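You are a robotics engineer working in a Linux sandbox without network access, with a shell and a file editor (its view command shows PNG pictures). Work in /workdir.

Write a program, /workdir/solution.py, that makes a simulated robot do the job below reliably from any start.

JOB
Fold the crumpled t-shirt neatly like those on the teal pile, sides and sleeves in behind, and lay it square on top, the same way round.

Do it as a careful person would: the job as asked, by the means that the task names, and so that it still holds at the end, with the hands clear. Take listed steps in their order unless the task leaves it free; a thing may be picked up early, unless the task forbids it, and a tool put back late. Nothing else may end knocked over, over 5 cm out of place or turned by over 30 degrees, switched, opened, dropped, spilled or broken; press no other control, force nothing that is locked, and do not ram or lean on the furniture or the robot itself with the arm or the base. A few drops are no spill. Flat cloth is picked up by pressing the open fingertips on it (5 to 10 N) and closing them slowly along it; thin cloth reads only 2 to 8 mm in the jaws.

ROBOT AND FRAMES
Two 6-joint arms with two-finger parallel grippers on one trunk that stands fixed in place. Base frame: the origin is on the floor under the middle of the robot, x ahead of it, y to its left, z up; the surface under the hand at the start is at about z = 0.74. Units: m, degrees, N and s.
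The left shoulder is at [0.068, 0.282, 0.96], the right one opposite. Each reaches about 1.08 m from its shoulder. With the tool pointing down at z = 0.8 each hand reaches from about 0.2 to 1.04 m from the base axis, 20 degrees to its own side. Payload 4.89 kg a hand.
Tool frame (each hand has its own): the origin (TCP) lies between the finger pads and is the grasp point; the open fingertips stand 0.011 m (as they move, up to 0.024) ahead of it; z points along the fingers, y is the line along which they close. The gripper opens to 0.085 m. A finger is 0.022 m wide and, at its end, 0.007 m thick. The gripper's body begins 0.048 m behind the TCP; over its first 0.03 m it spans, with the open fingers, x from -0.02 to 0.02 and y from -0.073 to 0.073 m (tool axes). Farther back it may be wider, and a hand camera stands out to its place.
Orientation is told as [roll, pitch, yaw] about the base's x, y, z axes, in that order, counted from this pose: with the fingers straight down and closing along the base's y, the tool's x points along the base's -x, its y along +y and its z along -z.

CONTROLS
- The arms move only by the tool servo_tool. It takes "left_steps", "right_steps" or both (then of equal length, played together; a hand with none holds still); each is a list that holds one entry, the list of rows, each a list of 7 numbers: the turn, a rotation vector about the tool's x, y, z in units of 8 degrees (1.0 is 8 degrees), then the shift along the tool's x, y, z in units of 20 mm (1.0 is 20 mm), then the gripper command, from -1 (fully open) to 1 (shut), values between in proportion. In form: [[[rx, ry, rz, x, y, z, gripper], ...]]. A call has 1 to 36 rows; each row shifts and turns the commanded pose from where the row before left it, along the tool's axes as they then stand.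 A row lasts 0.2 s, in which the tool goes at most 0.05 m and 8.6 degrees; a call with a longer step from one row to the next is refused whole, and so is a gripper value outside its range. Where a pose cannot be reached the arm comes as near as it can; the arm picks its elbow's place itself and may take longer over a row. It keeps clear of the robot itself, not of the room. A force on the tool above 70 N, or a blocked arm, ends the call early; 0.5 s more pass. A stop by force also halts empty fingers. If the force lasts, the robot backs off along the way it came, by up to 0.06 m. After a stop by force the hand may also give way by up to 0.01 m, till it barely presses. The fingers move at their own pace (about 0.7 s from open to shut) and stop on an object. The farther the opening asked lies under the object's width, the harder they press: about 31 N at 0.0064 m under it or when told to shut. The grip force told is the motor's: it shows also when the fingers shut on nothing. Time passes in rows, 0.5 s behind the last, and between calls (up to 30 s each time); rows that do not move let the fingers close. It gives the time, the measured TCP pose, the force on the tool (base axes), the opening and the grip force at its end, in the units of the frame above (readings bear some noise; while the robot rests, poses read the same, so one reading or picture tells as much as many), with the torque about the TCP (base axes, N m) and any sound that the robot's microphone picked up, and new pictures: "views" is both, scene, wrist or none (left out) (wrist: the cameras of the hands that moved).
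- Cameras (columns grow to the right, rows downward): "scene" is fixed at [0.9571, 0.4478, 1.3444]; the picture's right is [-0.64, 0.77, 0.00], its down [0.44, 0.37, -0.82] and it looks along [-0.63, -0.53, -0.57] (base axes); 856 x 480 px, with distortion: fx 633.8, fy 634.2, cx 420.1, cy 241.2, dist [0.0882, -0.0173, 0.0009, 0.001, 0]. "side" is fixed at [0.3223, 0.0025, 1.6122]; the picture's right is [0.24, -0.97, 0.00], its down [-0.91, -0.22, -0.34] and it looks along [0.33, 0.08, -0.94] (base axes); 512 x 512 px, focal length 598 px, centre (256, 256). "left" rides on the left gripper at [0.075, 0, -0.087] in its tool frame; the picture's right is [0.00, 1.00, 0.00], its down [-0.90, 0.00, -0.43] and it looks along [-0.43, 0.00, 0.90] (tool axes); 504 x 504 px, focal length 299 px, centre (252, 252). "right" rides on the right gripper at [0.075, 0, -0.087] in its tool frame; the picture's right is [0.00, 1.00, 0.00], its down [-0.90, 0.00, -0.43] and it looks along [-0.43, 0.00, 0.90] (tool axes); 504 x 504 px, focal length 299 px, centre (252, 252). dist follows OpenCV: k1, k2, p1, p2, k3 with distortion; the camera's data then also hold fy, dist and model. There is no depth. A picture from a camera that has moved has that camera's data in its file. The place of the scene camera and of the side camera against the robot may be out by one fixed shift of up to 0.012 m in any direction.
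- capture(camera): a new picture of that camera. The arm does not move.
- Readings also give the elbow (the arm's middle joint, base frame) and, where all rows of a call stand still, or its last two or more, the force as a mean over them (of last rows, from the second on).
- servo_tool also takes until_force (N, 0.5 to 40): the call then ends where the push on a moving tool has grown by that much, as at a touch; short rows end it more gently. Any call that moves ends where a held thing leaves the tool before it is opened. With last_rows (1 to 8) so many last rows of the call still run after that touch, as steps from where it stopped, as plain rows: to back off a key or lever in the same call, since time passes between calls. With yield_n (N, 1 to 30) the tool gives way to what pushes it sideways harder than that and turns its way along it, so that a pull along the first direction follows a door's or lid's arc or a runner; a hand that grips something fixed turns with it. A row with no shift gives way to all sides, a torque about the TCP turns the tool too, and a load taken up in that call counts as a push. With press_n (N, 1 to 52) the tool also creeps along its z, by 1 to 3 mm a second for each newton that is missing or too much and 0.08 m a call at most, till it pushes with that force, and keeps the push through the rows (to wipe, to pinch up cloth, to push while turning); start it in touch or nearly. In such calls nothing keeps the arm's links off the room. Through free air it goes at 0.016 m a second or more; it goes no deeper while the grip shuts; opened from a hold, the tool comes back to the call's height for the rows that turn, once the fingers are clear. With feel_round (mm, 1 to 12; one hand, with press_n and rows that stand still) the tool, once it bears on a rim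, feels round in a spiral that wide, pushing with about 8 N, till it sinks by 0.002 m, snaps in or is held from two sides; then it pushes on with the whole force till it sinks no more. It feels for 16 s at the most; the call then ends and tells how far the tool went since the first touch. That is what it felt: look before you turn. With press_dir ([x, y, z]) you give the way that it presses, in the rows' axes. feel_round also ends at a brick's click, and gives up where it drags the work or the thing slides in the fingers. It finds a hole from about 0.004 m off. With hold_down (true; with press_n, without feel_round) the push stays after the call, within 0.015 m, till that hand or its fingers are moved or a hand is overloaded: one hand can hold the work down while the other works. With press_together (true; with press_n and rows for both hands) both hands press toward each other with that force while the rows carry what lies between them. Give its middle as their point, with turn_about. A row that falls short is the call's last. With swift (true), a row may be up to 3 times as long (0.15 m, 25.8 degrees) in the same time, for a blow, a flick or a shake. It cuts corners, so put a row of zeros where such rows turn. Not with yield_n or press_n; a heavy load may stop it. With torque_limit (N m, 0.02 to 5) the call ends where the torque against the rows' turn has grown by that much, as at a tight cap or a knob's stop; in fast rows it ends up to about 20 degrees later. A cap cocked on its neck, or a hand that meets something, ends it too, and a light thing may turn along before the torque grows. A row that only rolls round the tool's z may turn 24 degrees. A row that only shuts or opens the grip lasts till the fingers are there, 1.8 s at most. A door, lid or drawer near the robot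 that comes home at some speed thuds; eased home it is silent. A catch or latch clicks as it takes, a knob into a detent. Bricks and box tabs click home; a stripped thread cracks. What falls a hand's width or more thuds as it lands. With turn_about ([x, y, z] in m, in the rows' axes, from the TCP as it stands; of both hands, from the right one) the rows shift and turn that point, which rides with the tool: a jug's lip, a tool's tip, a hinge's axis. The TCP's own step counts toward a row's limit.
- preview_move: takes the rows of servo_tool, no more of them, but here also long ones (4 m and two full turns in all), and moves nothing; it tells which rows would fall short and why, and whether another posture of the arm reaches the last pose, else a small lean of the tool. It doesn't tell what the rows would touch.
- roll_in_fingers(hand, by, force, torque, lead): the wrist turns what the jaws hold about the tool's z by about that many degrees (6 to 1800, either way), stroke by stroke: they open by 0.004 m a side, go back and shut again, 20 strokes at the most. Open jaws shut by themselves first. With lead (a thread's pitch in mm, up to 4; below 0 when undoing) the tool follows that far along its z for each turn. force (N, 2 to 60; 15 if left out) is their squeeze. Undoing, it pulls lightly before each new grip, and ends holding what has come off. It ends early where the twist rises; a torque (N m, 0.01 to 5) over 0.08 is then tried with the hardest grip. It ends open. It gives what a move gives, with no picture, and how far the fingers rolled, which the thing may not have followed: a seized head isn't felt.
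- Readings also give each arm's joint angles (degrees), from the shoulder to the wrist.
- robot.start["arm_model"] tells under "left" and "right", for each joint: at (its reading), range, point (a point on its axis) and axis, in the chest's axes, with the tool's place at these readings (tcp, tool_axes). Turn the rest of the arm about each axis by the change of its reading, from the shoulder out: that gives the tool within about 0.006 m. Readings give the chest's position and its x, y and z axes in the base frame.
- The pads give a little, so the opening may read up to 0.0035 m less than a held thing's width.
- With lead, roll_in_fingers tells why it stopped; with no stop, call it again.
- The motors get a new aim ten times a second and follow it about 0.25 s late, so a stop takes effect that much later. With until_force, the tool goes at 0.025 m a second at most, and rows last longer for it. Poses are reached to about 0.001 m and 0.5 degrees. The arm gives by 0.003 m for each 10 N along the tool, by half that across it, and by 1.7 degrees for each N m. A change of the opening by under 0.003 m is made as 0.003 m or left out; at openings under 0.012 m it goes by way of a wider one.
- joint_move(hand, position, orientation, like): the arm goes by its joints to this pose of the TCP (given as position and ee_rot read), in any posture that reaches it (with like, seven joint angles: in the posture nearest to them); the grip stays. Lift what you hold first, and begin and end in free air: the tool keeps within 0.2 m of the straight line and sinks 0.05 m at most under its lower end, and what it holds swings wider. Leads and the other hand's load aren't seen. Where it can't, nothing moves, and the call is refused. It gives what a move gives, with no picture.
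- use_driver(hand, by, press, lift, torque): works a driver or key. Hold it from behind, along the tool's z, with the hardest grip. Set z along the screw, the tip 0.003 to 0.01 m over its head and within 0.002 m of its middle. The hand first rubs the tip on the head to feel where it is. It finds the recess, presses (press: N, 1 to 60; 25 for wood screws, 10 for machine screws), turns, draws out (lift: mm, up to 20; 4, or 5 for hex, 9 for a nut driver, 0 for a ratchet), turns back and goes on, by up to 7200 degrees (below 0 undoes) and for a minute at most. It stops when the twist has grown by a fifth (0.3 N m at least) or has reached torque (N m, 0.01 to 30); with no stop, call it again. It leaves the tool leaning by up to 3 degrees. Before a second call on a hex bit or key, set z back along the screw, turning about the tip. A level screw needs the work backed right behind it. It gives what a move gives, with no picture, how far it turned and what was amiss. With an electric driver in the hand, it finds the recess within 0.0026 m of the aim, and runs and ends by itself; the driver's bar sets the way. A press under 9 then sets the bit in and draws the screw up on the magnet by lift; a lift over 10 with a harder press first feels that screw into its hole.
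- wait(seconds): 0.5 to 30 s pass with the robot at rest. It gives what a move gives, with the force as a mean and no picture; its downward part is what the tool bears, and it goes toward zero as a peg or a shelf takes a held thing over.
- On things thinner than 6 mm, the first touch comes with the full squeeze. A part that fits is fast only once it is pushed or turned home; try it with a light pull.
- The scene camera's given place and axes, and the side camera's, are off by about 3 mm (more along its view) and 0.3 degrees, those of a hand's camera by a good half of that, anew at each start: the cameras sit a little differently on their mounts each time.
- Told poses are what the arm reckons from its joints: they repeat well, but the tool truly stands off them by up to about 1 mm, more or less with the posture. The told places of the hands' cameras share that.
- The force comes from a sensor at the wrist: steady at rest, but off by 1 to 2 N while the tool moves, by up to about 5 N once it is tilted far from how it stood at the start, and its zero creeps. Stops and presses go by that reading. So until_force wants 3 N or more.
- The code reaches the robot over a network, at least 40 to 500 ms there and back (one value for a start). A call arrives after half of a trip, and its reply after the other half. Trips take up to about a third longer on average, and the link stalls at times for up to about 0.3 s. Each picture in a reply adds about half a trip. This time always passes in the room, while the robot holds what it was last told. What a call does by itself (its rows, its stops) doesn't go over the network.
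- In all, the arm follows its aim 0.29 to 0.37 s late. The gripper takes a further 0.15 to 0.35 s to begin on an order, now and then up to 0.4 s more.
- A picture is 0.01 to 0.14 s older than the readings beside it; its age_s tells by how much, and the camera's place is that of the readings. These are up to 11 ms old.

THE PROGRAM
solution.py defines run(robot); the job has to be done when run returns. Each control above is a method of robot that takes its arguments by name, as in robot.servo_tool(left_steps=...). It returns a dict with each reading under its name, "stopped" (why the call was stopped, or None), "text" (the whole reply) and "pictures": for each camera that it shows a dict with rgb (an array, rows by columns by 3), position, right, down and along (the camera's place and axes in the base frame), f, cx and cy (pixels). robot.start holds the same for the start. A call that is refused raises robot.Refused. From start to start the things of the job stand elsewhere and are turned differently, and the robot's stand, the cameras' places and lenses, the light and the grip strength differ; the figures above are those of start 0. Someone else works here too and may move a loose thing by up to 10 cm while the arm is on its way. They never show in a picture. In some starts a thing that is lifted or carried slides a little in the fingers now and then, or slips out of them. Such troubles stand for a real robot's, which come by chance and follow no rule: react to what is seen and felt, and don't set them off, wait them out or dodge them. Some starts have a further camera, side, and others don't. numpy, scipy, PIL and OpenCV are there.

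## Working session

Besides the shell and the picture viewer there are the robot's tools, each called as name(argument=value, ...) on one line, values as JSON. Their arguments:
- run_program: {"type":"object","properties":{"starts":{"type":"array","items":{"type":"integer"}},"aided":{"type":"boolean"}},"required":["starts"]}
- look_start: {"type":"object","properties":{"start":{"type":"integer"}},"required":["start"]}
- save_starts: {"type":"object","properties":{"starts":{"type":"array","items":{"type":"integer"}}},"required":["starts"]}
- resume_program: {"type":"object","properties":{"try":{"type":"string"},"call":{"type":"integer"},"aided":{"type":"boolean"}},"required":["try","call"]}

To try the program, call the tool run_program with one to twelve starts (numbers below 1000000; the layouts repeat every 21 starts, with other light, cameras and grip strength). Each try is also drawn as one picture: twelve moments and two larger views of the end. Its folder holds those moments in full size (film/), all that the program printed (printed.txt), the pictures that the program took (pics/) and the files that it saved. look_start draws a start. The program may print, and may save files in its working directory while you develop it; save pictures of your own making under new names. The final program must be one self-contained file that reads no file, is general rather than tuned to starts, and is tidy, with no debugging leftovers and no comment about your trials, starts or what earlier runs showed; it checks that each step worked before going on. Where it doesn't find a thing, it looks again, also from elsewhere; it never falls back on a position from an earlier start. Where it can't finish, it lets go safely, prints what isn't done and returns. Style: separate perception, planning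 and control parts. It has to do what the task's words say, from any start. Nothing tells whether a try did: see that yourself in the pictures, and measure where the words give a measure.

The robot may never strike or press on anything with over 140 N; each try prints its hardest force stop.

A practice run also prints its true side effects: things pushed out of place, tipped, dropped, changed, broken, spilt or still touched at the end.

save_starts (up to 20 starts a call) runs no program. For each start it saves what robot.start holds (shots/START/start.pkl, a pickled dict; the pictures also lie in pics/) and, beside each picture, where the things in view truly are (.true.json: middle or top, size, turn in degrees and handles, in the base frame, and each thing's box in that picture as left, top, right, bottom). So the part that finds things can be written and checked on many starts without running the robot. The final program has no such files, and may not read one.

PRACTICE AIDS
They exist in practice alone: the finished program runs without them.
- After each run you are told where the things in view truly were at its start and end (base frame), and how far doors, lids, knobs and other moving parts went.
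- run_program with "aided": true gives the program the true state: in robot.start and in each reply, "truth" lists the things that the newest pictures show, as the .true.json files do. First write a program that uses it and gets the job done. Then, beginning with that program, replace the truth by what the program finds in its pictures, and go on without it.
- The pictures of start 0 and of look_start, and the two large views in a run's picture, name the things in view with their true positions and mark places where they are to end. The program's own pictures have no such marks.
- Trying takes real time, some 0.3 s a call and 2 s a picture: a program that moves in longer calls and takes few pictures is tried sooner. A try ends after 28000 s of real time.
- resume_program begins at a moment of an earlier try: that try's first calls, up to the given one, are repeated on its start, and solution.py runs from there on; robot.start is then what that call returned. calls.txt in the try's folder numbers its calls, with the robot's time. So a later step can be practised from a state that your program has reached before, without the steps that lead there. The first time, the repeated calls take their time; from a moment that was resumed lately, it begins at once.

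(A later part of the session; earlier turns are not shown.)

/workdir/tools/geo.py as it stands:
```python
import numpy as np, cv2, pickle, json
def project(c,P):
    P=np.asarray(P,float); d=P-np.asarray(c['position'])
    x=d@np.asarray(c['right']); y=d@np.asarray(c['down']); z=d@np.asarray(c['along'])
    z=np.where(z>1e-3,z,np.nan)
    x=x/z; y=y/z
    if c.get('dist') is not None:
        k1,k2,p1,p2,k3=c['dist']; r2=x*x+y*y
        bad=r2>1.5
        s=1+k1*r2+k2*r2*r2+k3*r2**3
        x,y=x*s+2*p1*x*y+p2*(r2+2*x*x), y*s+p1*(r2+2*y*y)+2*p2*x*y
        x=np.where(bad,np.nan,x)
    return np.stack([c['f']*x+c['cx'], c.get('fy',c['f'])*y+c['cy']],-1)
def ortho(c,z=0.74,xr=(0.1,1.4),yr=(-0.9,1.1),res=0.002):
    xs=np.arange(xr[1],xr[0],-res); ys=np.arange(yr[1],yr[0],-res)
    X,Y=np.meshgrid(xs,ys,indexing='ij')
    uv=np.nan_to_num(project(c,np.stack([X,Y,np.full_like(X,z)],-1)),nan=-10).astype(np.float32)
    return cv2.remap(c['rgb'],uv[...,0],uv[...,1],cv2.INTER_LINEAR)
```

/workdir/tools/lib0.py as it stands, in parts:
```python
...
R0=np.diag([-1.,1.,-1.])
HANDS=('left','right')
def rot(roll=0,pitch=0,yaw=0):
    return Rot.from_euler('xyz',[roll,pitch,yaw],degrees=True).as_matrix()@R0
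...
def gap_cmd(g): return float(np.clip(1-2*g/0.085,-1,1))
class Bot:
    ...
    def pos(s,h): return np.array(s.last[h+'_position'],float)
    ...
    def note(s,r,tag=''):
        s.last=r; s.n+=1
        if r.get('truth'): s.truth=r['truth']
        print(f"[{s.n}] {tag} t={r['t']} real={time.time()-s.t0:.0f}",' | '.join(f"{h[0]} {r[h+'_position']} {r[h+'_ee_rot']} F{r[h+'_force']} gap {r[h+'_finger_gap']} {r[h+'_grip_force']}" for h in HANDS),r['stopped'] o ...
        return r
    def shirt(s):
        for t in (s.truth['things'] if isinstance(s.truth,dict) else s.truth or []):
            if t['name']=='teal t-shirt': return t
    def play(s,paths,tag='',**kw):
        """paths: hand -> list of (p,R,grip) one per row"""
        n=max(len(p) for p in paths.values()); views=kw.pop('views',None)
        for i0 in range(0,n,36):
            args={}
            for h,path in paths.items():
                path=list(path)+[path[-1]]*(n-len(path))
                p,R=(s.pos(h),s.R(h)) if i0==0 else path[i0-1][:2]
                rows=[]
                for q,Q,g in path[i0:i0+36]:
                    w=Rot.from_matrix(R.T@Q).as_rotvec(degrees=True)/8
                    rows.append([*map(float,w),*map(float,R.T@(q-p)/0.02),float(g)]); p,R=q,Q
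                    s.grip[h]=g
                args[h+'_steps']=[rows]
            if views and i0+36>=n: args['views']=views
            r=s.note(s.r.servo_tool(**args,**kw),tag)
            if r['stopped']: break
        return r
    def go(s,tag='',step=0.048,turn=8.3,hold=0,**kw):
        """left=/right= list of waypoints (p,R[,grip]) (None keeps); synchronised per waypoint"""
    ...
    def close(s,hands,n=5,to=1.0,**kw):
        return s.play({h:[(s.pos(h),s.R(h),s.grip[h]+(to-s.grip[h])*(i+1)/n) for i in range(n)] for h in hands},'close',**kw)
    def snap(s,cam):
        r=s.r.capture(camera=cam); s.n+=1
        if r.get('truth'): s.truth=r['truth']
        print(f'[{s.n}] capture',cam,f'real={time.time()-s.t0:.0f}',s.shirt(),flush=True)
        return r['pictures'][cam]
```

```bash
cd /workdir; ls runs runs/002_start0 runs/002_start0/*/; cat runs/002_start0/calls.txt; grep '^\[' runs/002_start0/printed.txt | cut -c1-300
```

```text
runs:
002_start0

runs/002_start0:
calls.txt
film
film.png
pics
printed.txt
solution.py

runs/002_start0/film/:
00_0s.png
01_0s.png
02_8s.png
03_8s.png
04_8s.png
05_14s.png
06_14s.png
07_20s.png
08_20s.png
09_20s.png
10_20s.png
11_20s.png

runs/002_start0/pics/:
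000_left.json
000_left.png
000_right.json
000_right.png
000_scene.json
000_scene.png
000_side.json
000_side.png
001_left.json
001_left.png
001_right.json
001_right.png
002_left.json
002_left.png
004_left.json
004_left.png
005_left.json
005_left.png
007_left.json
007_left.png
007_right.json
007_right.png
007_scene.json
007_scene.png
1 3.0 s servo_tool
2 8.1 s servo_tool
3 10.3 s servo_tool
4 13.9 s servo_tool
5 19.7 s servo_tool
[{'name': 'teal t-shirt', 'centre': [0.633, 0.031, 0.766], 'corners': [[0.51, -0.007, 0.745], [0.656, -0.099, 0.77], [0.747, 0.07, 0.743], [0.615, 0.18, 0.748]], 'top_z': 0.82, 'own_corners': [[0.579, 0.006, 0.746], [0.603, 0.054, 0.742], [0.644, -0.002, 0.741], [0.627, 0.177, 0.747]], 'lies_open': 
[1] view t=3.0 real=2 l [0.6337, 0.0619, 0.9499] [-0.1, 25.1, 0.0] F[-0.8, 0.9, 0.4] gap 0.0852 0.0 | r [0.5003, -0.3497, 1.1495] [0.0, 0.0, 0.1] F[0.0, -0.5, -1.2] gap 0.0852 0.1 
[2] above t=8.1 real=4 l [0.6274, 0.1567, 0.7807] [0.0, -0.2, 90.1] F[-0.8, 0.4, 0.5] gap 0.0504 0.2 | r [0.5003, -0.3498, 1.1495] [0.0, 0.0, 0.0] F[-0.2, -0.5, -1.4] gap 0.0852 0.1 
[3] touch t=10.3 real=10 l [0.6276, 0.1566, 0.7633] [0.1, -0.2, 90.0] F[-0.2, -0.2, 1.9] gap 0.0504 0.4 | r [0.5002, -0.3498, 1.1495] [0.0, 0.0, 0.0] F[-0.3, -0.5, -1.0] gap 0.0852 0.0 stopped in row 6 (left hand): the force on the tool changed by as much as was asked; the commanded pose now lies on
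[4] close t=13.9 real=28 l [0.6282, 0.1565, 0.7662] [0.1, -0.1, 90.0] F[-1.6, 0.4, 6.7] gap 0.0032 30.8 | r [0.5001, -0.3498, 1.1496] [0.0, 0.0, 0.0] F[-0.8, -0.5, -0.7] gap 0.0852 0.1 
[5] lift t=19.7 real=56 l [0.5469, 0.3004, 1.3966] [0.0, -0.1, 90.0] F[-0.8, 0.9, -0.8] gap 0.0032 30.7 | r [0.5501, -0.2999, 1.1499] [0.0, -50.0, 89.8] F[0.0, -0.6, -1.0] gap 0.0852 0.1 
```

View /workdir/runs/002_start0/film.png

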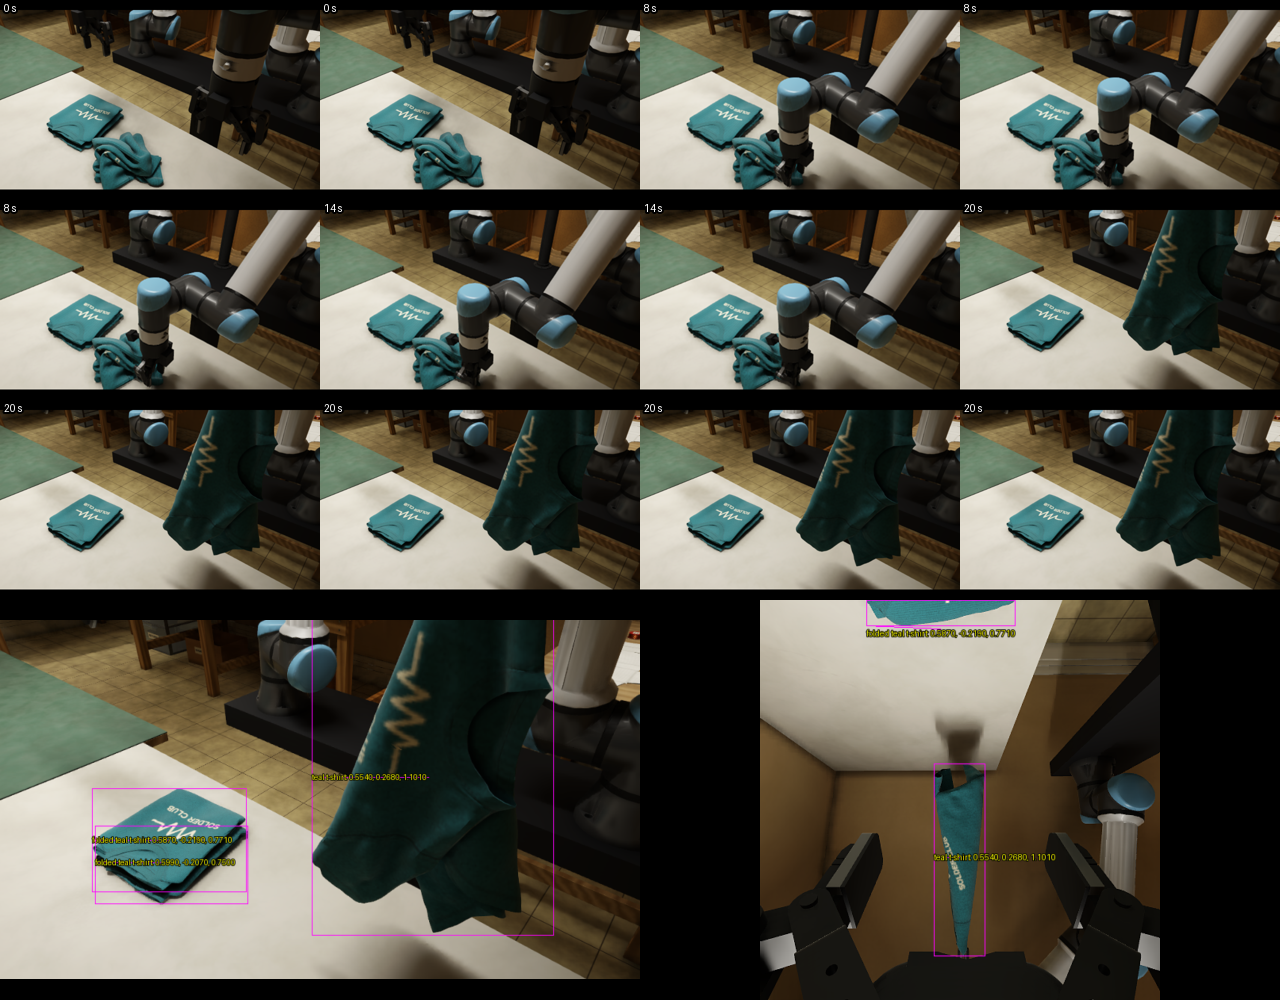

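```bash
cd /workdir; cat > tools/mont.py <<'E'
import sys,cv2,numpy as np
out=sys.argv[1]; cols=int(sys.argv[2]); h=int(sys.argv[3]); ims=[]
for f in sys.argv[4:]:
    im=cv2.imread(f); im=cv2.resize(im,(int(im.shape[1]*h/im.shape[0]),h),interpolation=cv2.INTER_AREA if h<im.shape[0] else cv2.INTER_CUBIC)
    cv2.putText(im,f.split('/')[-1][:-4],(3,14),0,0.5,(0,0,255),1); ims.append(im)
rows=[np.hstack(ims[i:i+cols]) for i in range(0,len(ims),cols)]
W=max(r.shape[1] for r in rows)
cv2.imwrite(out,np.vstack([np.pad(r,((0,0),(0,W-r.shape[1]),(0,0))) for r in rows]),[cv2.IMWRITE_JPEG_QUALITY,90])
E
P=runs/002_start0/pics; python3 tools/mont.py view/a.jpg 3 504 $P/001_left.png $P/002_left.png $P/004_left.png $P/005_left.png $P/007_left.png $P/007_right.png
```

```text
(no output)
```

View /workdir/view/a.jpg

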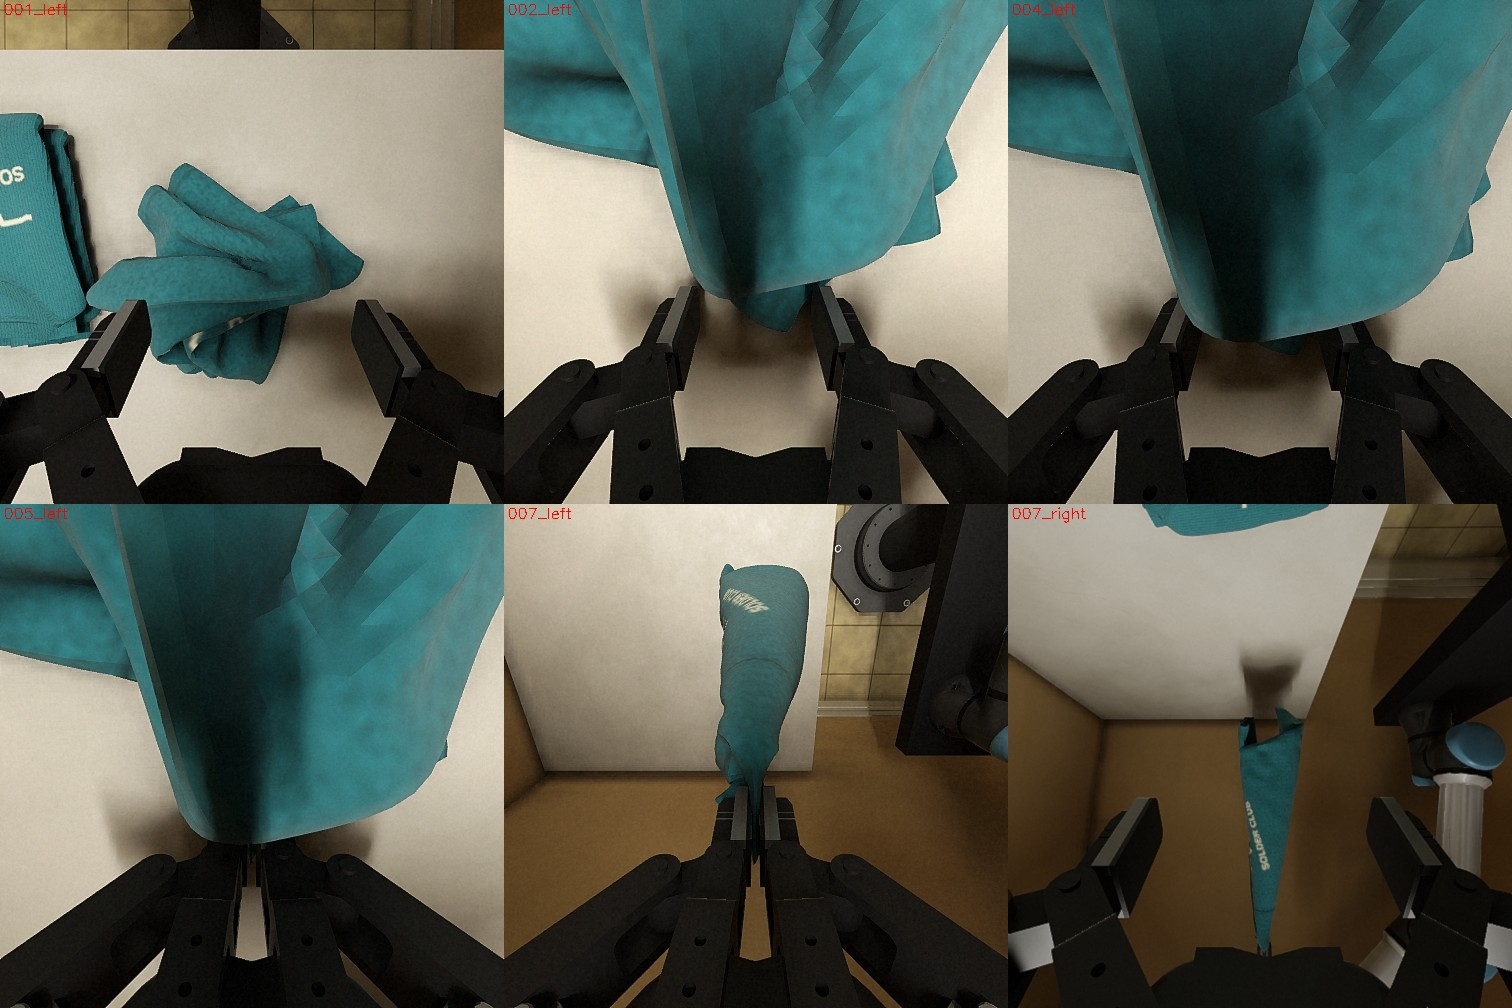

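```bash
cd /workdir; cat > tools/t2.py <<'E'
import sys; sys.path.insert(0,'tools')
from geo import *
import glob
L={}
for s in range(20):
    t=None;pile=None
    for f in glob.glob(f'shots/{s}/pics/*.true.json'):
        for th in json.load(open(f))['things']:
            if th['name']=='teal t-shirt': t=th
            elif th['centre'][2]>0.76: pile=th
    d=pickle.load(open(f'shots/{s}/start.pkl','rb'))
    acc=np.zeros((650,1000),int)
    for c in d['pictures']:
        o=ortho(d['pictures'][c])[:650,:1000].astype(float)+1
        cx,cy=t['centre'][:2]
        g=o.sum(-1); ch=o/g[...,None]
        ok=g>200
        yy,xx=np.mgrid[:650,:1000]; near=(np.hypot(1.4-yy*.002-cx,1.1-xx*.002-cy)<0.3)&ok&(ch[...,0]>0.27)
        if near.sum()<500: continue
        ref=np.median(ch[near],0)
        m=ok&(np.abs(ch-ref).sum(-1)<0.05)
        m=cv2.morphologyEx(m.astype(np.uint8),cv2.MORPH_OPEN,np.ones((25,25)))
        n,lab=cv2.connectedComponents(m); k=np.bincount(lab[near&(m>0)]).argmax()
        acc+=lab==k
    rows=np.where((acc>0).sum(1)>150)[0]; cols=np.where((acc>0).sum(0)>100)[0]
    L[s]=dict(x0=1.4-rows.max()*.002,x1=1.4-rows.min()*.002,yl=1.1-cols.min()*.002,yr=1.1-cols.max()*.002,pile=pile['centre'][:2],pyaw=pile['yaw']+90,shirt=t['centre'][:2])
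    print(s,{k:np.round(v,2).tolist() for k,v in L[s].items()})
pickle.dump(L,open('layouts.pkl','wb'))
E
python3 tools/t2.py
```

```text
0 {'x0': 0.38, 'x1': 1.15, 'yl': 0.48, 'yr': -0.64, 'pile': [0.59, -0.22], 'pyaw': 8.0, 'shirt': [0.63, 0.03]}
1 {'x0': 0.53, 'x1': 1.23, 'yl': 0.86, 'yr': -0.38, 'pile': [0.72, -0.08], 'pyaw': -2.0, 'shirt': [0.84, 0.32]}
2 {'x0': 0.29, 'x1': 1.05, 'yl': 0.42, 'yr': -0.63, 'pile': [0.5, -0.36], 'pyaw': 20.0, 'shirt': [0.52, 0.02]}
3 {'x0': 0.43, 'x1': 1.18, 'yl': 0.76, 'yr': -0.43, 'pile': [0.66, -0.05], 'pyaw': -13.0, 'shirt': [0.71, 0.32]}Traceback (most recent call last):
  File "/workdir/tools/t2.py", line 26, in <module>
    L[s]=dict(x0=1.4-rows.max()*.002,x1=1.4-rows.min()*.002,yl=1.1-cols.min()*.002,yr=1.1-cols.max()*.002,pile=pile['centre'][:2],pyaw=pile['yaw']+90,shirt=t['centre'][:2])
                                                                                                               ~~~~^^^^^^^^^^
TypeError: 'NoneType' object is not subscriptable
```

```bash
cd /workdir; cat shots/4/pics/000_side.true.json; echo; cat shots/14/pics/000_scene.true.json; echo;  cat shots/6/pics/000_scene.true.json
```

```text
{"time_s": 0.0, "things": [{"name": "teal t-shirt", "centre": [0.853, 0.307, 0.767], "corners": [[0.726, 0.285, 0.745], [0.859, 0.177, 0.776], [0.971, 0.331, 0.743], [0.854, 0.457, 0.748]], "top_z": 0.821, "own_corners": [[0.796, 0.289, 0.746], [0.826, 0.333, 0.742], [0.859, 0.273, 0.741], [0.865, 0.453, 0.747]], "lies_open": 0.2, "neck": [0.896, 0.341, 0.742], "box": [206, 359, 388, 512]}]}
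{"time_s": 0.0, "things": [{"name": "teal t-shirt", "centre": [0.741, 0.222, 0.766], "corners": [[0.613, 0.203, 0.745], [0.732, 0.088, 0.77], [0.859, 0.242, 0.743], [0.745, 0.371, 0.748]], "top_z": 0.82, "own_corners": [[0.683, 0.205, 0.746], [0.715, 0.249, 0.742], [0.746, 0.187, 0.741], [0.757, 0.367, 0.747]], "lies_open": 0.2, "neck": [0.785, 0.255, 0.742], "box": [241, 327, 408, 486]}]}
{"time_s": 0.0, "things": [{"name": "teal t-shirt", "centre": [0.777, 0.442, 0.766], "corners": [[0.658, 0.393, 0.745], [0.801, 0.31, 0.77], [0.887, 0.491, 0.743], [0.746, 0.588, 0.748]], "top_z": 0.82, "own_corners": [[0.726, 0.412, 0.746], [0.746, 0.462, 0.742], [0.791, 0.41, 0.741], [0.758, 0.587, 0.747]], "lies_open": 0.2, "neck": [0.813, 0.485, 0.742], "box": [345, 345, 565, 484]}, {"name": "folded teal t-shirt", "centre": [0.799, 0.083, 0.771], "size": [0.215, 0.244, 0.021], "yaw": -72.0, "tilt": 0, "foot_top_z": [0.761, 0.781], "box": [86, 304, 265, 476]}]}
```

```bash
cd /workdir; sed -i "s/    d=pickle.load(open(f'shots/    pile=pile or {'centre':[0,0],'yaw':-90}\n&/" tools/t2.py; python3 tools/t2.py
```

```text
0 {'x0': 0.38, 'x1': 1.15, 'yl': 0.48, 'yr': -0.64, 'pile': [0.59, -0.22], 'pyaw': 8.0, 'shirt': [0.63, 0.03]}
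1 {'x0': 0.53, 'x1': 1.23, 'yl': 0.86, 'yr': -0.38, 'pile': [0.72, -0.08], 'pyaw': -2.0, 'shirt': [0.84, 0.32]}
2 {'x0': 0.29, 'x1': 1.05, 'yl': 0.42, 'yr': -0.63, 'pile': [0.5, -0.36], 'pyaw': 20.0, 'shirt': [0.52, 0.02]}
3 {'x0': 0.43, 'x1': 1.18, 'yl': 0.76, 'yr': -0.43, 'pile': [0.66, -0.05], 'pyaw': -13.0, 'shirt': [0.71, 0.32]}
4 {'x0': 0.53, 'x1': 1.19, 'yl': 0.82, 'yr': -0.3, 'pile': [0, 0], 'pyaw': 0, 'shirt': [0.85, 0.31]}
5 {'x0': 0.33, 'x1': 1.09, 'yl': 0.41, 'yr': -0.67, 'pile': [0.64, -0.42], 'pyaw': -8.0, 'shirt': [0.61, -0.0]}
6 {'x0': 0.48, 'x1': 1.08, 'yl': 0.87, 'yr': -0.28, 'pile': [0.8, 0.08], 'pyaw': 18.0, 'shirt': [0.78, 0.44]}
7 {'x0': 0.43, 'x1': 1.18, 'yl': 0.39, 'yr': -0.65, 'pile': [0.72, -0.37], 'pyaw': 17.0, 'shirt': [0.69, -0.04]}
8 {'x0': 0.58, 'x1': 1.27, 'yl': 0.72, 'yr': -0.46, 'pile': [0.87, -0.07], 'pyaw': -7.0, 'shirt': [0.87, 0.24]}
9 {'x0': 0.29, 'x1': 1.04, 'yl': 0.61, 'yr': -0.46, 'pile': [0.49, -0.23], 'pyaw': 31.0, 'shirt': [0.54, 0.13]}
10 {'x0': 0.44, 'x1': 1.2, 'yl': 0.69, 'yr': -0.44, 'pile': [0.69, -0.09], 'pyaw': 6.0, 'shirt': [0.69, 0.18]}
11 {'x0': 0.19, 'x1': 0.95, 'yl': 0.56, 'yr': -0.52, 'pile': [0.52, -0.32], 'pyaw': 16.0, 'shirt': [0.42, 0.07]}
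12 {'x0': 0.48, 'x1': 1.2, 'yl': 0.81, 'yr': -0.35, 'pile': [0.81, -0.06], 'pyaw': 25.0, 'shirt': [0.77, 0.33]}
13 {'x0': 0.42, 'x1': 1.2, 'yl': 0.79, 'yr': -0.39, 'pile': [0.65, 0.01], 'pyaw': -14.0, 'shirt': [0.74, 0.33]}
14 {'x0': 0.54, 'x1': 1.24, 'yl': 0.67, 'yr': -0.45, 'pile': [0, 0], 'pyaw': 0, 'shirt': [0.74, 0.22]}
15 {'x0': 0.23, 'x1': 0.99, 'yl': 0.56, 'yr': -0.67, 'pile': [0.48, -0.28], 'pyaw': -9.0, 'shirt': [0.5, -0.04]}
16 {'x0': 0.49, 'x1': 1.22, 'yl': 0.74, 'yr': -0.37, 'pile': [0.68, -0.08], 'pyaw': -5.0, 'shirt': [0.8, 0.27]}
17 {'x0': 0.53, 'x1': 1.28, 'yl': 0.85, 'yr': -0.33, 'pile': [0.7, 0.05], 'pyaw': -3.0, 'shirt': [0.83, 0.39]}
18 {'x0': 0.35, 'x1': 1.1, 'yl': 0.46, 'yr': -0.64, 'pile': [0.65, -0.38], 'pyaw': 2.0, 'shirt': [0.62, -0.03]}
19 {'x0': 0.38, 'x1': 1.13, 'yl': 0.49, 'yr': -0.43, 'pile': [0.6, -0.36], 'pyaw': 9.0, 'shirt': [0.64, 0.01]}
```

```bash
cd /workdir; cat > tools/e2.py <<'E'
def run(robot):
    b=Bot(robot); print(b.truth)
    b.go('lay',left=[([0.5,0.05,1.37],rot(0,0,45)),([0.5,0.05,1.37],None),([0.5,0.05,1.37],None),([0.52,0.07,1.30],None),([0.93,0.40,0.86],None),([0.95,0.42,0.80],None)],right=([0.5,-0.35,1.2],rot(0,25,0)),views='both')
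    print(b.shirt())
    b.go('look',right=([0.6,0.1,1.15],rot(0,25,0)),views='wrist')
    print(b.shirt())
E
cat tools/lib0.py tools/e2.py > solution.py
```

```text
(no output)
```

resume_program(try="002_start0", call=5, aided=true)

```text
start 0: the program ran to its end; ended at 32 s after 2 calls; force stops 0; side effects: shirt is still touched; picture: runs/003_start0/film.png
truly, at the start (base frame, m): teal t-shirt middle [0.633, 0.031, 0.766], its own corners (two of the hem, then the upper outer ends) [[0.579, 0.006, 0.746], [0.603, 0.054, 0.742], [0.644, -0.002, 0.741], [0.627, 0.177, 0.747]], the middle of its top edge [0.672, 0.071, 0.742], 20% lying open; folded teal t-shirt middle [0.587, -0.219, 0.771], turned -82.0 degrees; folded teal t-shirt middle [0.599, -0.207, 0.75], turned -84.0 degrees
truly, at the end (base frame, m): teal t-shirt middle [0.735, 0.242, 0.758], its own corners (two of the hem, then the upper outer ends) [[0.701, 0.142, 0.753], [0.591, 0.136, 0.742], [0.623, 0.091, 0.741], [0.965, 0.435, 0.793]], the middle of its top edge [0.786, 0.269, 0.742], 38% lying open
[{'name': 'teal t-shirt', 'centre': [0.542, 0.265, 1.101], 'corners': [[0.465, 0.181, 0.929], [0.595, 0.159, 0.938], [0.583, 0.361, 1.21], [0.516, 0.371, 0.944]], 'top_z': 1.393, 'own_corners': [[0.553, 0.248, 1.004], [0.506, 0.28, 0.846], [0.58, 0.242, 0.897], [0.547, 0.321, 1.39]], 'lies_open': 0.14, 'neck': [0.567, 0.352, 1.152]}, {'name': 'folded teal t-shirt', 'centre': [0.587, -0.219, 0.771], 'size': [0.215, 0.244, 0.021], 'yaw': -82.0, 'tilt': 0, 'foot_top_z': [0.761, 0.781]}, {'name': 'folded teal t-shirt', 'centre': [0.599, -0.207, 0.75], 'size': [0.215, 0.244, 0.021], 'yaw': -84.0, 'tilt': 0, 'foot_top_z': [0.738, 0.762]}]
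[1] lay t=28.3 real=34 l [0.9504, 0.4204, 0.8003] [-0.2, 0.1, 45.0] F[0.0, -0.7, 0.5] gap 0.0032 30.7 | r [0.5003, -0.3502, 1.2002] [-0.1, 25.0, 0.2] F[-0.3, -0.5, 0.3] gap 0.0852 0.0 
{'name': 'teal t-shirt', 'centre': [0.735, 0.242, 0.758], 'corners': [[0.519, 0.213, 0.756], [0.622, 0.062, 0.751], [0.968, 0.438, 0.785], [0.968, 0.438, 0.785]], 'top_z': 0.797, 'own_corners': [[0.701, 0.142, 0.753], [0.591, 0.136, 0.742], [0.623, 0.091, 0.741], [0.966, 0.435, 0.793]], 'lies_open': 0.38, 'neck': [0.786, 0.269, 0.742]}
[2] look t=32.1 real=49 l [0.9499, 0.4201, 0.8007] [-0.2, 0.1, 45.0] F[-0.9, 0.0, 0.1] gap 0.0032 31.1 | r [0.587, 0.0479, 1.155] [0.0, 24.9, -0.1] F[0.5, -1.3, 0.7] gap 0.0852 0.1 
{'name': 'teal t-shirt', 'centre': [0.735, 0.242, 0.758], 'corners': [[0.519, 0.213, 0.756], [0.622, 0.062, 0.751], [0.968, 0.437, 0.785], [0.968, 0.437, 0.785]], 'top_z': 0.798, 'own_corners': [[0.701, 0.142, 0.753], [0.591, 0.136, 0.742], [0.623, 0.091, 0.741], [0.965, 0.435, 0.794]], 'lies_open': 0.38, 'neck': [0.786, 0.269, 0.742]}
```

```bash
cd /workdir; ls runs; ls runs/003*/pics
```

```text
002_start0
003_start0
007_left.json
007_left.png
007_right.json
007_right.png
007_scene.json
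007_scene.png
008_left.json
008_left.png
008_right.json
008_right.png
008_scene.json
008_scene.png
009_right.json
009_right.png
```

```bash
cd /workdir; P=runs/003_start0/pics; python3 tools/mont.py view/a.jpg 3 504 $P/008_left.png $P/008_right.png $P/009_right.png $P/008_scene.png; cat runs/003_start0/calls.txt
```

```text
1 3.0 s servo_tool
2 8.1 s servo_tool
3 10.3 s servo_tool
4 13.9 s servo_tool
5 19.7 s servo_tool
6 28.3 s servo_tool
7 32.1 s servo_tool
```

View /workdir/view/a.jpg

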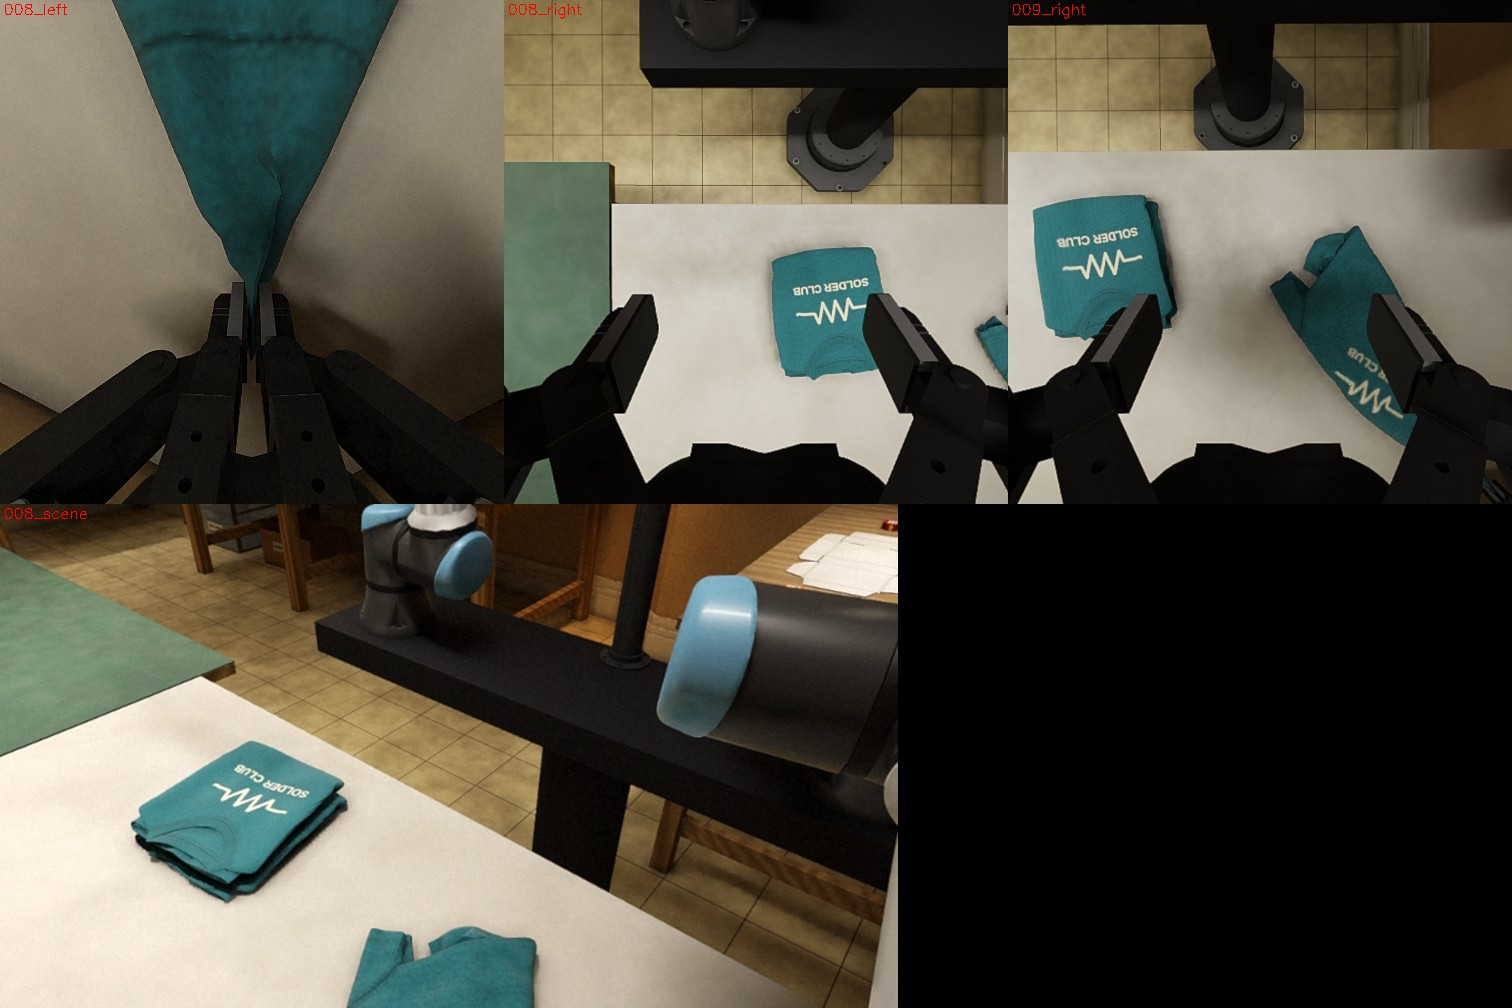

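```bash
cd /workdir; cat >> tools/lib0.py <<'E'
def slack(h,p,R):
    s=1 if h=='left' else -1
    z=R[:,2]; W=np.array(p,float)-0.242*z-[0.06,0.42*s,0.96]
    r=np.hypot(W[0],W[1]); phi=np.arctan2(W[1],W[0])+s*np.arcsin(min(1,0.127/r))
    f=np.array([np.cos(phi),np.sin(phi),0]); n=np.array([-f[1],f[0],0])
    j5=np.cross(z,n); j5/=np.linalg.norm(j5)
    J=W-0.1*j5
    return 0.817-np.hypot(J@f,J[2])
def pinch(b,T,gap=0.05,press=7,n=6,above=0.85,z0=0.775):
    """T: hand -> (xy,R)"""
    g=gap_cmd(gap)
    b.go('above',**{h:[([*xy,above],R,g),([*xy,z0],None)] for h,(xy,R) in T.items()})
    for h,(xy,R) in T.items():
        b.go('touch',**{h:([*xy,0.74],None)},step=0.005,until_force=4)
    b.close(list(T),n=n,press_n=press)
E
cat > tools/e3.py <<'E'
def run(robot):
    b=Bot(robot)
    pinch(b,{'right':((0.637,0.108),rot(0,0,50))})
    b.go('lift',left=[([0.9,0.42,0.95],None),([0.62,0.42,1.28],rot(0,0,90))],right=[([0.62,0.08,0.95],None),([0.62,0.02,1.28],rot(0,0,90))],views='both')
    print(b.shirt())
    b.go('stretch',right=([0.62,-0.12,1.28],None),step=0.005,until_force=3,views='both')
    print(b.shirt())
    b.snap('side')
    y=b.pos('right')[1]+0.01; w=0.42-y
    def P(x,z,dy=0.1): return dict(left=([x,0.42+dy,z],rot(0,-25,0)@np.linalg.inv(R0)@rot(0,0,90)),right=([x,y+dy,z],rot(0,-25,0)@np.linalg.inv(R0)@rot(0,0,90)))
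    W=[P(0.88,1.22),P(0.88,1.22),P(0.88,1.22),P(0.88,1.22),P(0.87,1.16),P(0.5,0.80),P(0.44,0.775)]
    print([round(slack('right',*w['right']),3) for w in W])
    b.go('lay',left=[w['left'] for w in W],right=[w['right'] for w in W],views='both')
    b.go('open',left=[(None,None,0.2),(None,None),(None,None),(b.pos('left')+[-0.03,0,0.1],None),([0.72,0.4,1.2],rot(0,0,0),-1)],right=[(None,None,0.2),(None,None),(None,None),(b.pos('right')+[-0.03,0,0.1],None),([0.68,0.0,1.2],rot(0,0,0),-1)],views='both')
    print(b.shirt())
    b.snap('side')
E
cat tools/lib0.py tools/e3.py > solution.py
```

```text
(no output)
```

resume_program(try="003_start0", call=7, aided=true)

```text
start 0: the program ran to its end; ended at 62 s after 9 calls; force stops 0; side effects: none; picture: runs/004_start0/film.png
truly, at the start (base frame, m): teal t-shirt middle [0.633, 0.031, 0.766], its own corners (two of the hem, then the upper outer ends) [[0.579, 0.006, 0.746], [0.603, 0.054, 0.742], [0.644, -0.002, 0.741], [0.627, 0.177, 0.747]], the middle of its top edge [0.672, 0.071, 0.742], 20% lying open; folded teal t-shirt middle [0.587, -0.219, 0.771], turned -82.0 degrees; folded teal t-shirt middle [0.599, -0.207, 0.75], turned -84.0 degrees
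truly, at the end (base frame, m): teal t-shirt middle [0.741, 0.13, 0.759], its own corners (two of the hem, then the upper outer ends) [[0.729, 0.264, 0.741], [0.723, -0.026, 0.741], [0.769, -0.093, 0.741], [0.748, 0.397, 0.745]], the middle of its top edge [0.743, 0.145, 0.76], 31% lying open
, 1.256], [0.619, 0.444, 1.265], [0.619, 0.444, 1.265]], 'top_z': 1.277, 'own_corners': [[0.618, 0.292, 0.897], [0.611, -0.022, 0.979], [0.618, 0.001, 1.249], [0.62, 0.44, 1.273]], 'lies_open': 0.18, 'neck': [0.6, 0.212, 1.117]}
[5] stretch t=54.5 real=125 l [0.6199, 0.4176, 1.2794] [0.0, 0.2, 89.8] F[-0.7, -1.7, 0.2] gap 0.0032 30.7 | r [0.6208, -0.0581, 1.2796] [0.0, -0.3, 90.0] F[0.3, 2.0, -0.4] gap 0.0072 9.6 stopped in row 18 (right hand): the force on the tool changed by as much as was asked; the commanded pose now lies on the row's line, as far along as the tool got
{'name': 'teal t-shirt', 'centre': [0.616, 0.136, 1.169], 'corners': [[0.62, 0.442, 1.264], [0.602, -0.082, 1.262], [0.638, -0.096, 1.26], [0.62, 0.442, 1.264]], 'top_z': 1.281, 'own_corners': [[0.617, 0.254, 0.929], [0.606, -0.058, 0.978], [0.62, -0.077, 1.253], [0.62, 0.439, 1.272]], 'lies_open': 0.13, 'neck': [0.615, 0.171, 1.163]}
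[6] capture side real=128 {'name': 'teal t-shirt', 'centre': [0.616, 0.136, 1.169], 'corners': [[0.62, 0.443, 1.264], [0.602, -0.082, 1.262], [0.638, -0.096, 1.26], [0.62, 0.443, 1.264]], 'top_z': 1.281, 'own_corners': [[0.619, 0.255, 0.929], [0.606, -0.058, 0.978], [0.62, -0.077, 1.253], [0.62, 0.439, 1.272]], 'lies_open': 0.13, 'neck': [0.614, 0.171, 1.163]}
[np.float64(-0.059), np.float64(-0.059), np.float64(-0.059), np.float64(-0.059), np.float64(-0.023), np.float64(0.344), np.float64(0.38)]
[7] lay t=57.4 real=140 l [0.7497, 0.4693, 1.2499] [-12.6, 0.2, 89.9] F[-0.8, -2.4, -1.0] gap 0.0032 30.9 | r [0.7277, -0.0124, 1.2527] [-10.4, -0.2, 90.3] F[0.0, 3.3, 0.1] gap 0.0072 9.4 
[8] open t=60.4 real=158 l [0.7398, 0.4696, 1.2832] [-12.6, 0.2, 89.9] F[-0.6, 0.7, -0.4] gap 0.034 0.1 | r [0.7253, -0.013, 1.2578] [-10.5, -0.2, 90.3] F[0.5, 0.6, -0.3] gap 0.0344 0.0 
{'name': 'teal t-shirt', 'centre': [0.741, 0.13, 0.759], 'corners': [[0.734, 0.396, 0.749], [0.766, -0.108, 0.754], [0.827, -0.094, 0.743], [0.748, 0.397, 0.745]], 'top_z': 0.798, 'own_corners': [[0.729, 0.264, 0.741], [0.723, -0.026, 0.741], [0.769, -0.093, 0.741], [0.748, 0.397, 0.745]], 'lies_open': 0.31, 'neck': [0.743, 0.145, 0.76]}
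[9] capture side real=158 {'name': 'teal t-shirt', 'centre': [0.741, 0.13, 0.759], 'corners': [[0.734, 0.396, 0.749], [0.766, -0.108, 0.754], [0.827, -0.094, 0.743], [0.748, 0.397, 0.745]], 'top_z': 0.798, 'own_corners': [[0.729, 0.264, 0.741], [0.723, -0.026, 0.741], [0.769, -0.093, 0.741], [0.748, 0.397, 0.745]], 'lies_open': 0.31, 'neck': [0.743, 0.145, 0.76]}
```

```bash
cd /workdir; ls runs; ls runs/004*/pics/*.png
```

```text
002_start0
003_start0
004_start0
runs/004_start0/pics/012_right.png
runs/004_start0/pics/018_left.png
runs/004_start0/pics/018_right.png
runs/004_start0/pics/018_scene.png
runs/004_start0/pics/019_right.png
runs/004_start0/pics/019_scene.png
runs/004_start0/pics/020_side.png
runs/004_start0/pics/021_left.png
runs/004_start0/pics/021_right.png
runs/004_start0/pics/021_scene.png
runs/004_start0/pics/022_left.png
runs/004_start0/pics/022_right.png
runs/004_start0/pics/022_scene.png
runs/004_start0/pics/023_side.png
```

```bash
cd /workdir; P=runs/004_start0/pics; python3 tools/mont.py view/a.jpg 3 340 $P/018_scene.png $P/018_right.png $P/018_left.png $P/019_scene.png $P/019_right.png $P/020_side.png $P/022_scene.png  $P/022_right.png $P/023_side.png; cat runs/004_start0/calls.txt; grep '^\[[0-9]' runs/004_start0/printed.txt | cut -c1-330
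```

```text
1 3.0 s servo_tool
2 8.1 s servo_tool
3 10.3 s servo_tool
4 13.9 s servo_tool
5 19.7 s servo_tool
6 28.3 s servo_tool
7 32.1 s servo_tool
8 35.2 s servo_tool
9 37.1 s servo_tool
10 45.5 s servo_tool
11 49.5 s servo_tool
12 54.5 s servo_tool
13 55.2 s capture
14 57.4 s servo_tool
15 60.4 s servo_tool
16 61.3 s capture
[1] above t=35.2 real=14 l [0.9499, 0.4205, 0.8005] [-0.2, 0.1, 45.0] F[-0.7, 0.6, -0.3] gap 0.0032 30.8 | r [0.6374, 0.1088, 0.7755] [0.2, -0.2, 49.8] F[0.2, 0.8, -0.2] gap 0.0504 0.0 
[2] touch t=37.1 real=24 l [0.9499, 0.4205, 0.8004] [-0.2, 0.1, 45.0] F[-0.6, 1.0, 0.1] gap 0.0032 30.8 | r [0.6374, 0.109, 0.7646] [0.1, -0.3, 49.8] F[0.2, 0.7, 2.0] gap 0.0504 0.1 stopped in row 5 (right hand): the force on the tool changed by as much as was asked; the commanded pose now lies on the row's line, as far along as
[3] close t=45.5 real=78 l [0.9498, 0.4205, 0.8006] [-0.2, 0.1, 45.0] F[-0.8, 0.9, 0.0] gap 0.0032 30.9 | r [0.6385, 0.1091, 0.7673] [0.0, -0.3, 49.9] F[0.7, 0.3, 6.3] gap 0.0076 10.2 
[4] lift t=49.5 real=102 l [0.6194, 0.419, 1.2795] [0.0, 0.1, 89.8] F[-0.4, -0.1, -0.6] gap 0.0032 31.5 | r [0.6192, 0.0193, 1.2749] [-0.1, -0.3, 90.1] F[1.0, 0.6, -0.2] gap 0.0072 9.2 
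[5] stretch t=54.5 real=125 l [0.6199, 0.4176, 1.2794] [0.0, 0.2, 89.8] F[-0.7, -1.7, 0.2] gap 0.0032 30.7 | r [0.6208, -0.0581, 1.2796] [0.0, -0.3, 90.0] F[0.3, 2.0, -0.4] gap 0.0072 9.6 stopped in row 18 (right hand): the force on the tool changed by as much as was asked; the commanded pose now lies on the row's line, as far a
[6] capture side real=128 {'name': 'teal t-shirt', 'centre': [0.616, 0.136, 1.169], 'corners': [[0.62, 0.443, 1.264], [0.602, -0.082, 1.262], [0.638, -0.096, 1.26], [0.62, 0.443, 1.264]], 'top_z': 1.281, 'own_corners': [[0.619, 0.255, 0.929], [0.606, -0.058, 0.978], [0.62, -0.077, 1.253], [0.62, 0.439, 1.272]], 'lies_open': 0.13
[7] lay t=57.4 real=140 l [0.7497, 0.4693, 1.2499] [-12.6, 0.2, 89.9] F[-0.8, -2.4, -1.0] gap 0.0032 30.9 | r [0.7277, -0.0124, 1.2527] [-10.4, -0.2, 90.3] F[0.0, 3.3, 0.1] gap 0.0072 9.4 
[8] open t=60.4 real=158 l [0.7398, 0.4696, 1.2832] [-12.6, 0.2, 89.9] F[-0.6, 0.7, -0.4] gap 0.034 0.1 | r [0.7253, -0.013, 1.2578] [-10.5, -0.2, 90.3] F[0.5, 0.6, -0.3] gap 0.0344 0.0 
[9] capture side real=158 {'name': 'teal t-shirt', 'centre': [0.741, 0.13, 0.759], 'corners': [[0.734, 0.396, 0.749], [0.766, -0.108, 0.754], [0.827, -0.094, 0.743], [0.748, 0.397, 0.745]], 'top_z': 0.798, 'own_corners': [[0.729, 0.264, 0.741], [0.723, -0.026, 0.741], [0.769, -0.093, 0.741], [0.748, 0.397, 0.745]], 'lies_open': 
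```

View /workdir/view/a.jpg

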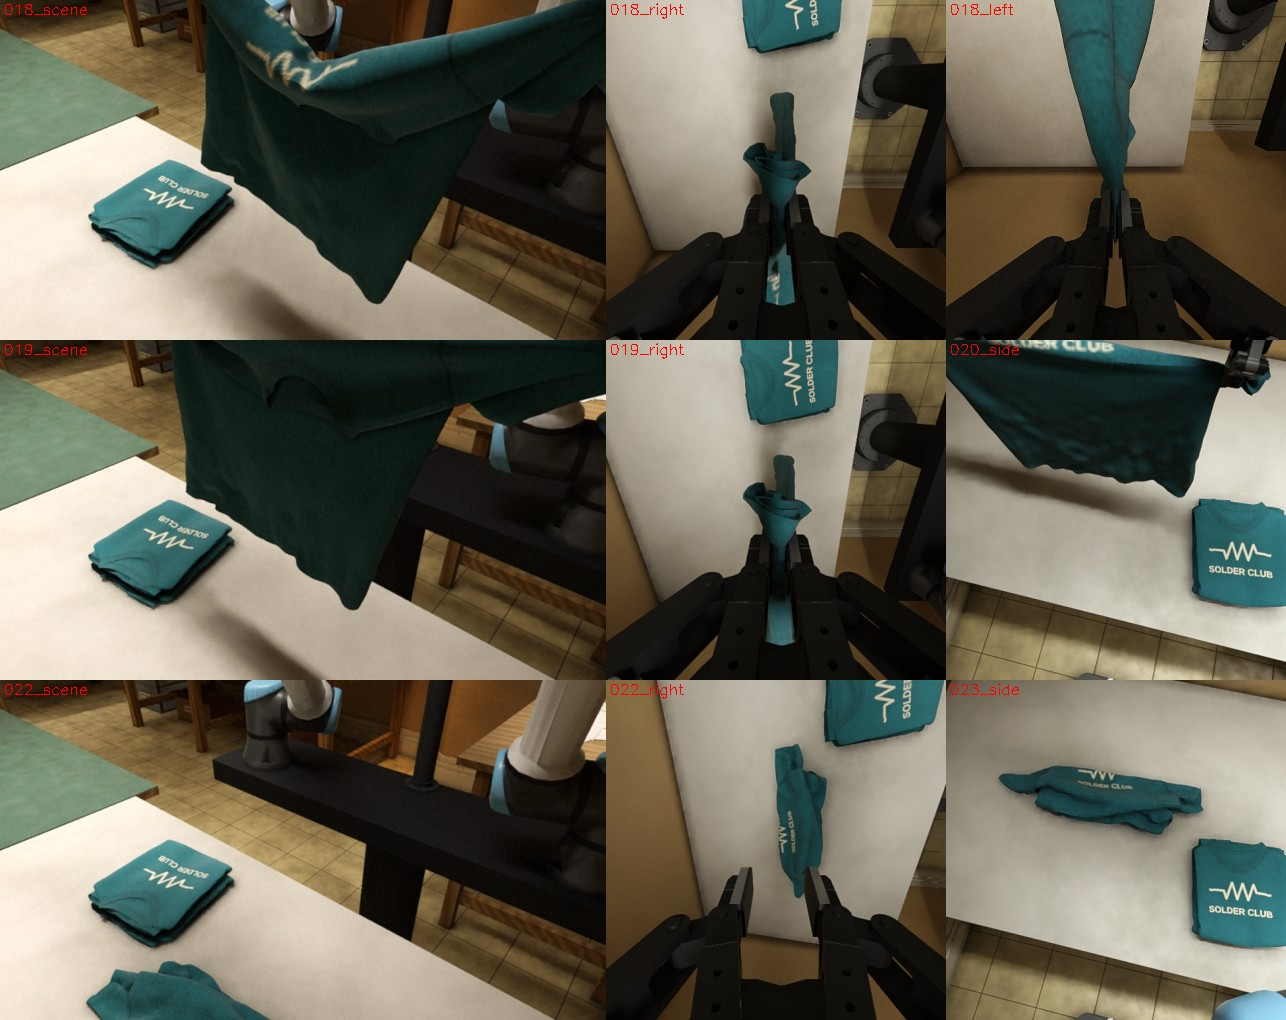

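```bash
cd /workdir; python3 - <<'E'
s=open('tools/lib0.py').read()
s=s.replace("""        n=max(len(p) for p in paths.values()); views=kw.pop('views',None)
""","""        n=max(len(p) for p in paths.values()); views=kw.pop('views',None)
        for h,path in paths.items():
            m=min(slack(h,p,R) for p,R,g in path)
            if m<0.01: print('LOW SLACK',h,tag,round(m,3))
""")
s=s.replace("""            if r['stopped']: break
""","""            if r['stopped']: break
            if 'press_n' not in kw and any(np.linalg.norm(s.pos(h)-(list(p)+[p[-1]]*n)[min(i0+35,n-1)][0])>0.01 for h,p in paths.items()): print('SHORT',r['text'][:700]); break
""")
s=s.replace("""r['stopped'] or '',flush""","""(r['stopped'] or '')[:70],flush""")
s=s.replace("real={time.time()-s.t0:.0f}',s.shirt(),flush","real={time.time()-s.t0:.0f}',flush")
s+='''
def tool(yaw,lean=0,toward=0):
    a=np.radians(toward)
    return Rot.from_rotvec(np.radians(lean)*np.array([np.sin(a),-np.cos(a),0])).as_matrix()@rot(0,0,yaw)
def show(b):
    t=b.shirt()
    if t: print('TRUTH',t['own_corners'],'neck',t['neck'],'open',t['lies_open'],'top',t['top_z'])
def release(b,hands,gap=0.035,up=0.08):
    b.go('open',**{h:[(None,None,gap_cmd(gap)),(None,None),(None,None),(None,None),(b.pos(h)+[0,0,up],None)] for h in hands})
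def look(b,x=0.66,yl=0.36,yr=-0.12):
    b.go('look',left=([x,yl,1.15],rot(0,10,0),-1),right=([x-0.08,yr,1.15],rot(0,0,20),-1),views='wrist'); show(b)
'''
open('tools/lib0.py','w').write(s)
E
cat > tools/e4.py <<'E'
def run(robot):
    b=Bot(robot)
    w=b.pos('left')[1]-b.pos('right')[1]-0.01; yc=0.22
    R=tool(90,25,0)
    def P(x,z): return {'left':([x,yc+w/2,z],R),'right':([x,yc-w/2,z],R)}
    b.go('ready',hold=4,**P(0.42,1.16))
    T=[(0.50,1.17),(0.62,1.18),(0.74,1.17),(0.78,1.12),(0.72,1.0),(0.62,0.89),(0.55,0.83),(0.51,0.80),(0.48,0.785)]
    b.play({h:[(np.array(P(*t)[h][0]),R,1.0) for t in T] for h in HANDS},'fling',swift=True,views='both'); show(b)
    release(b,HANDS); look(b); b.snap('side')
E
cat tools/lib0.py tools/e4.py > solution.py
```

```text
(no output)
```

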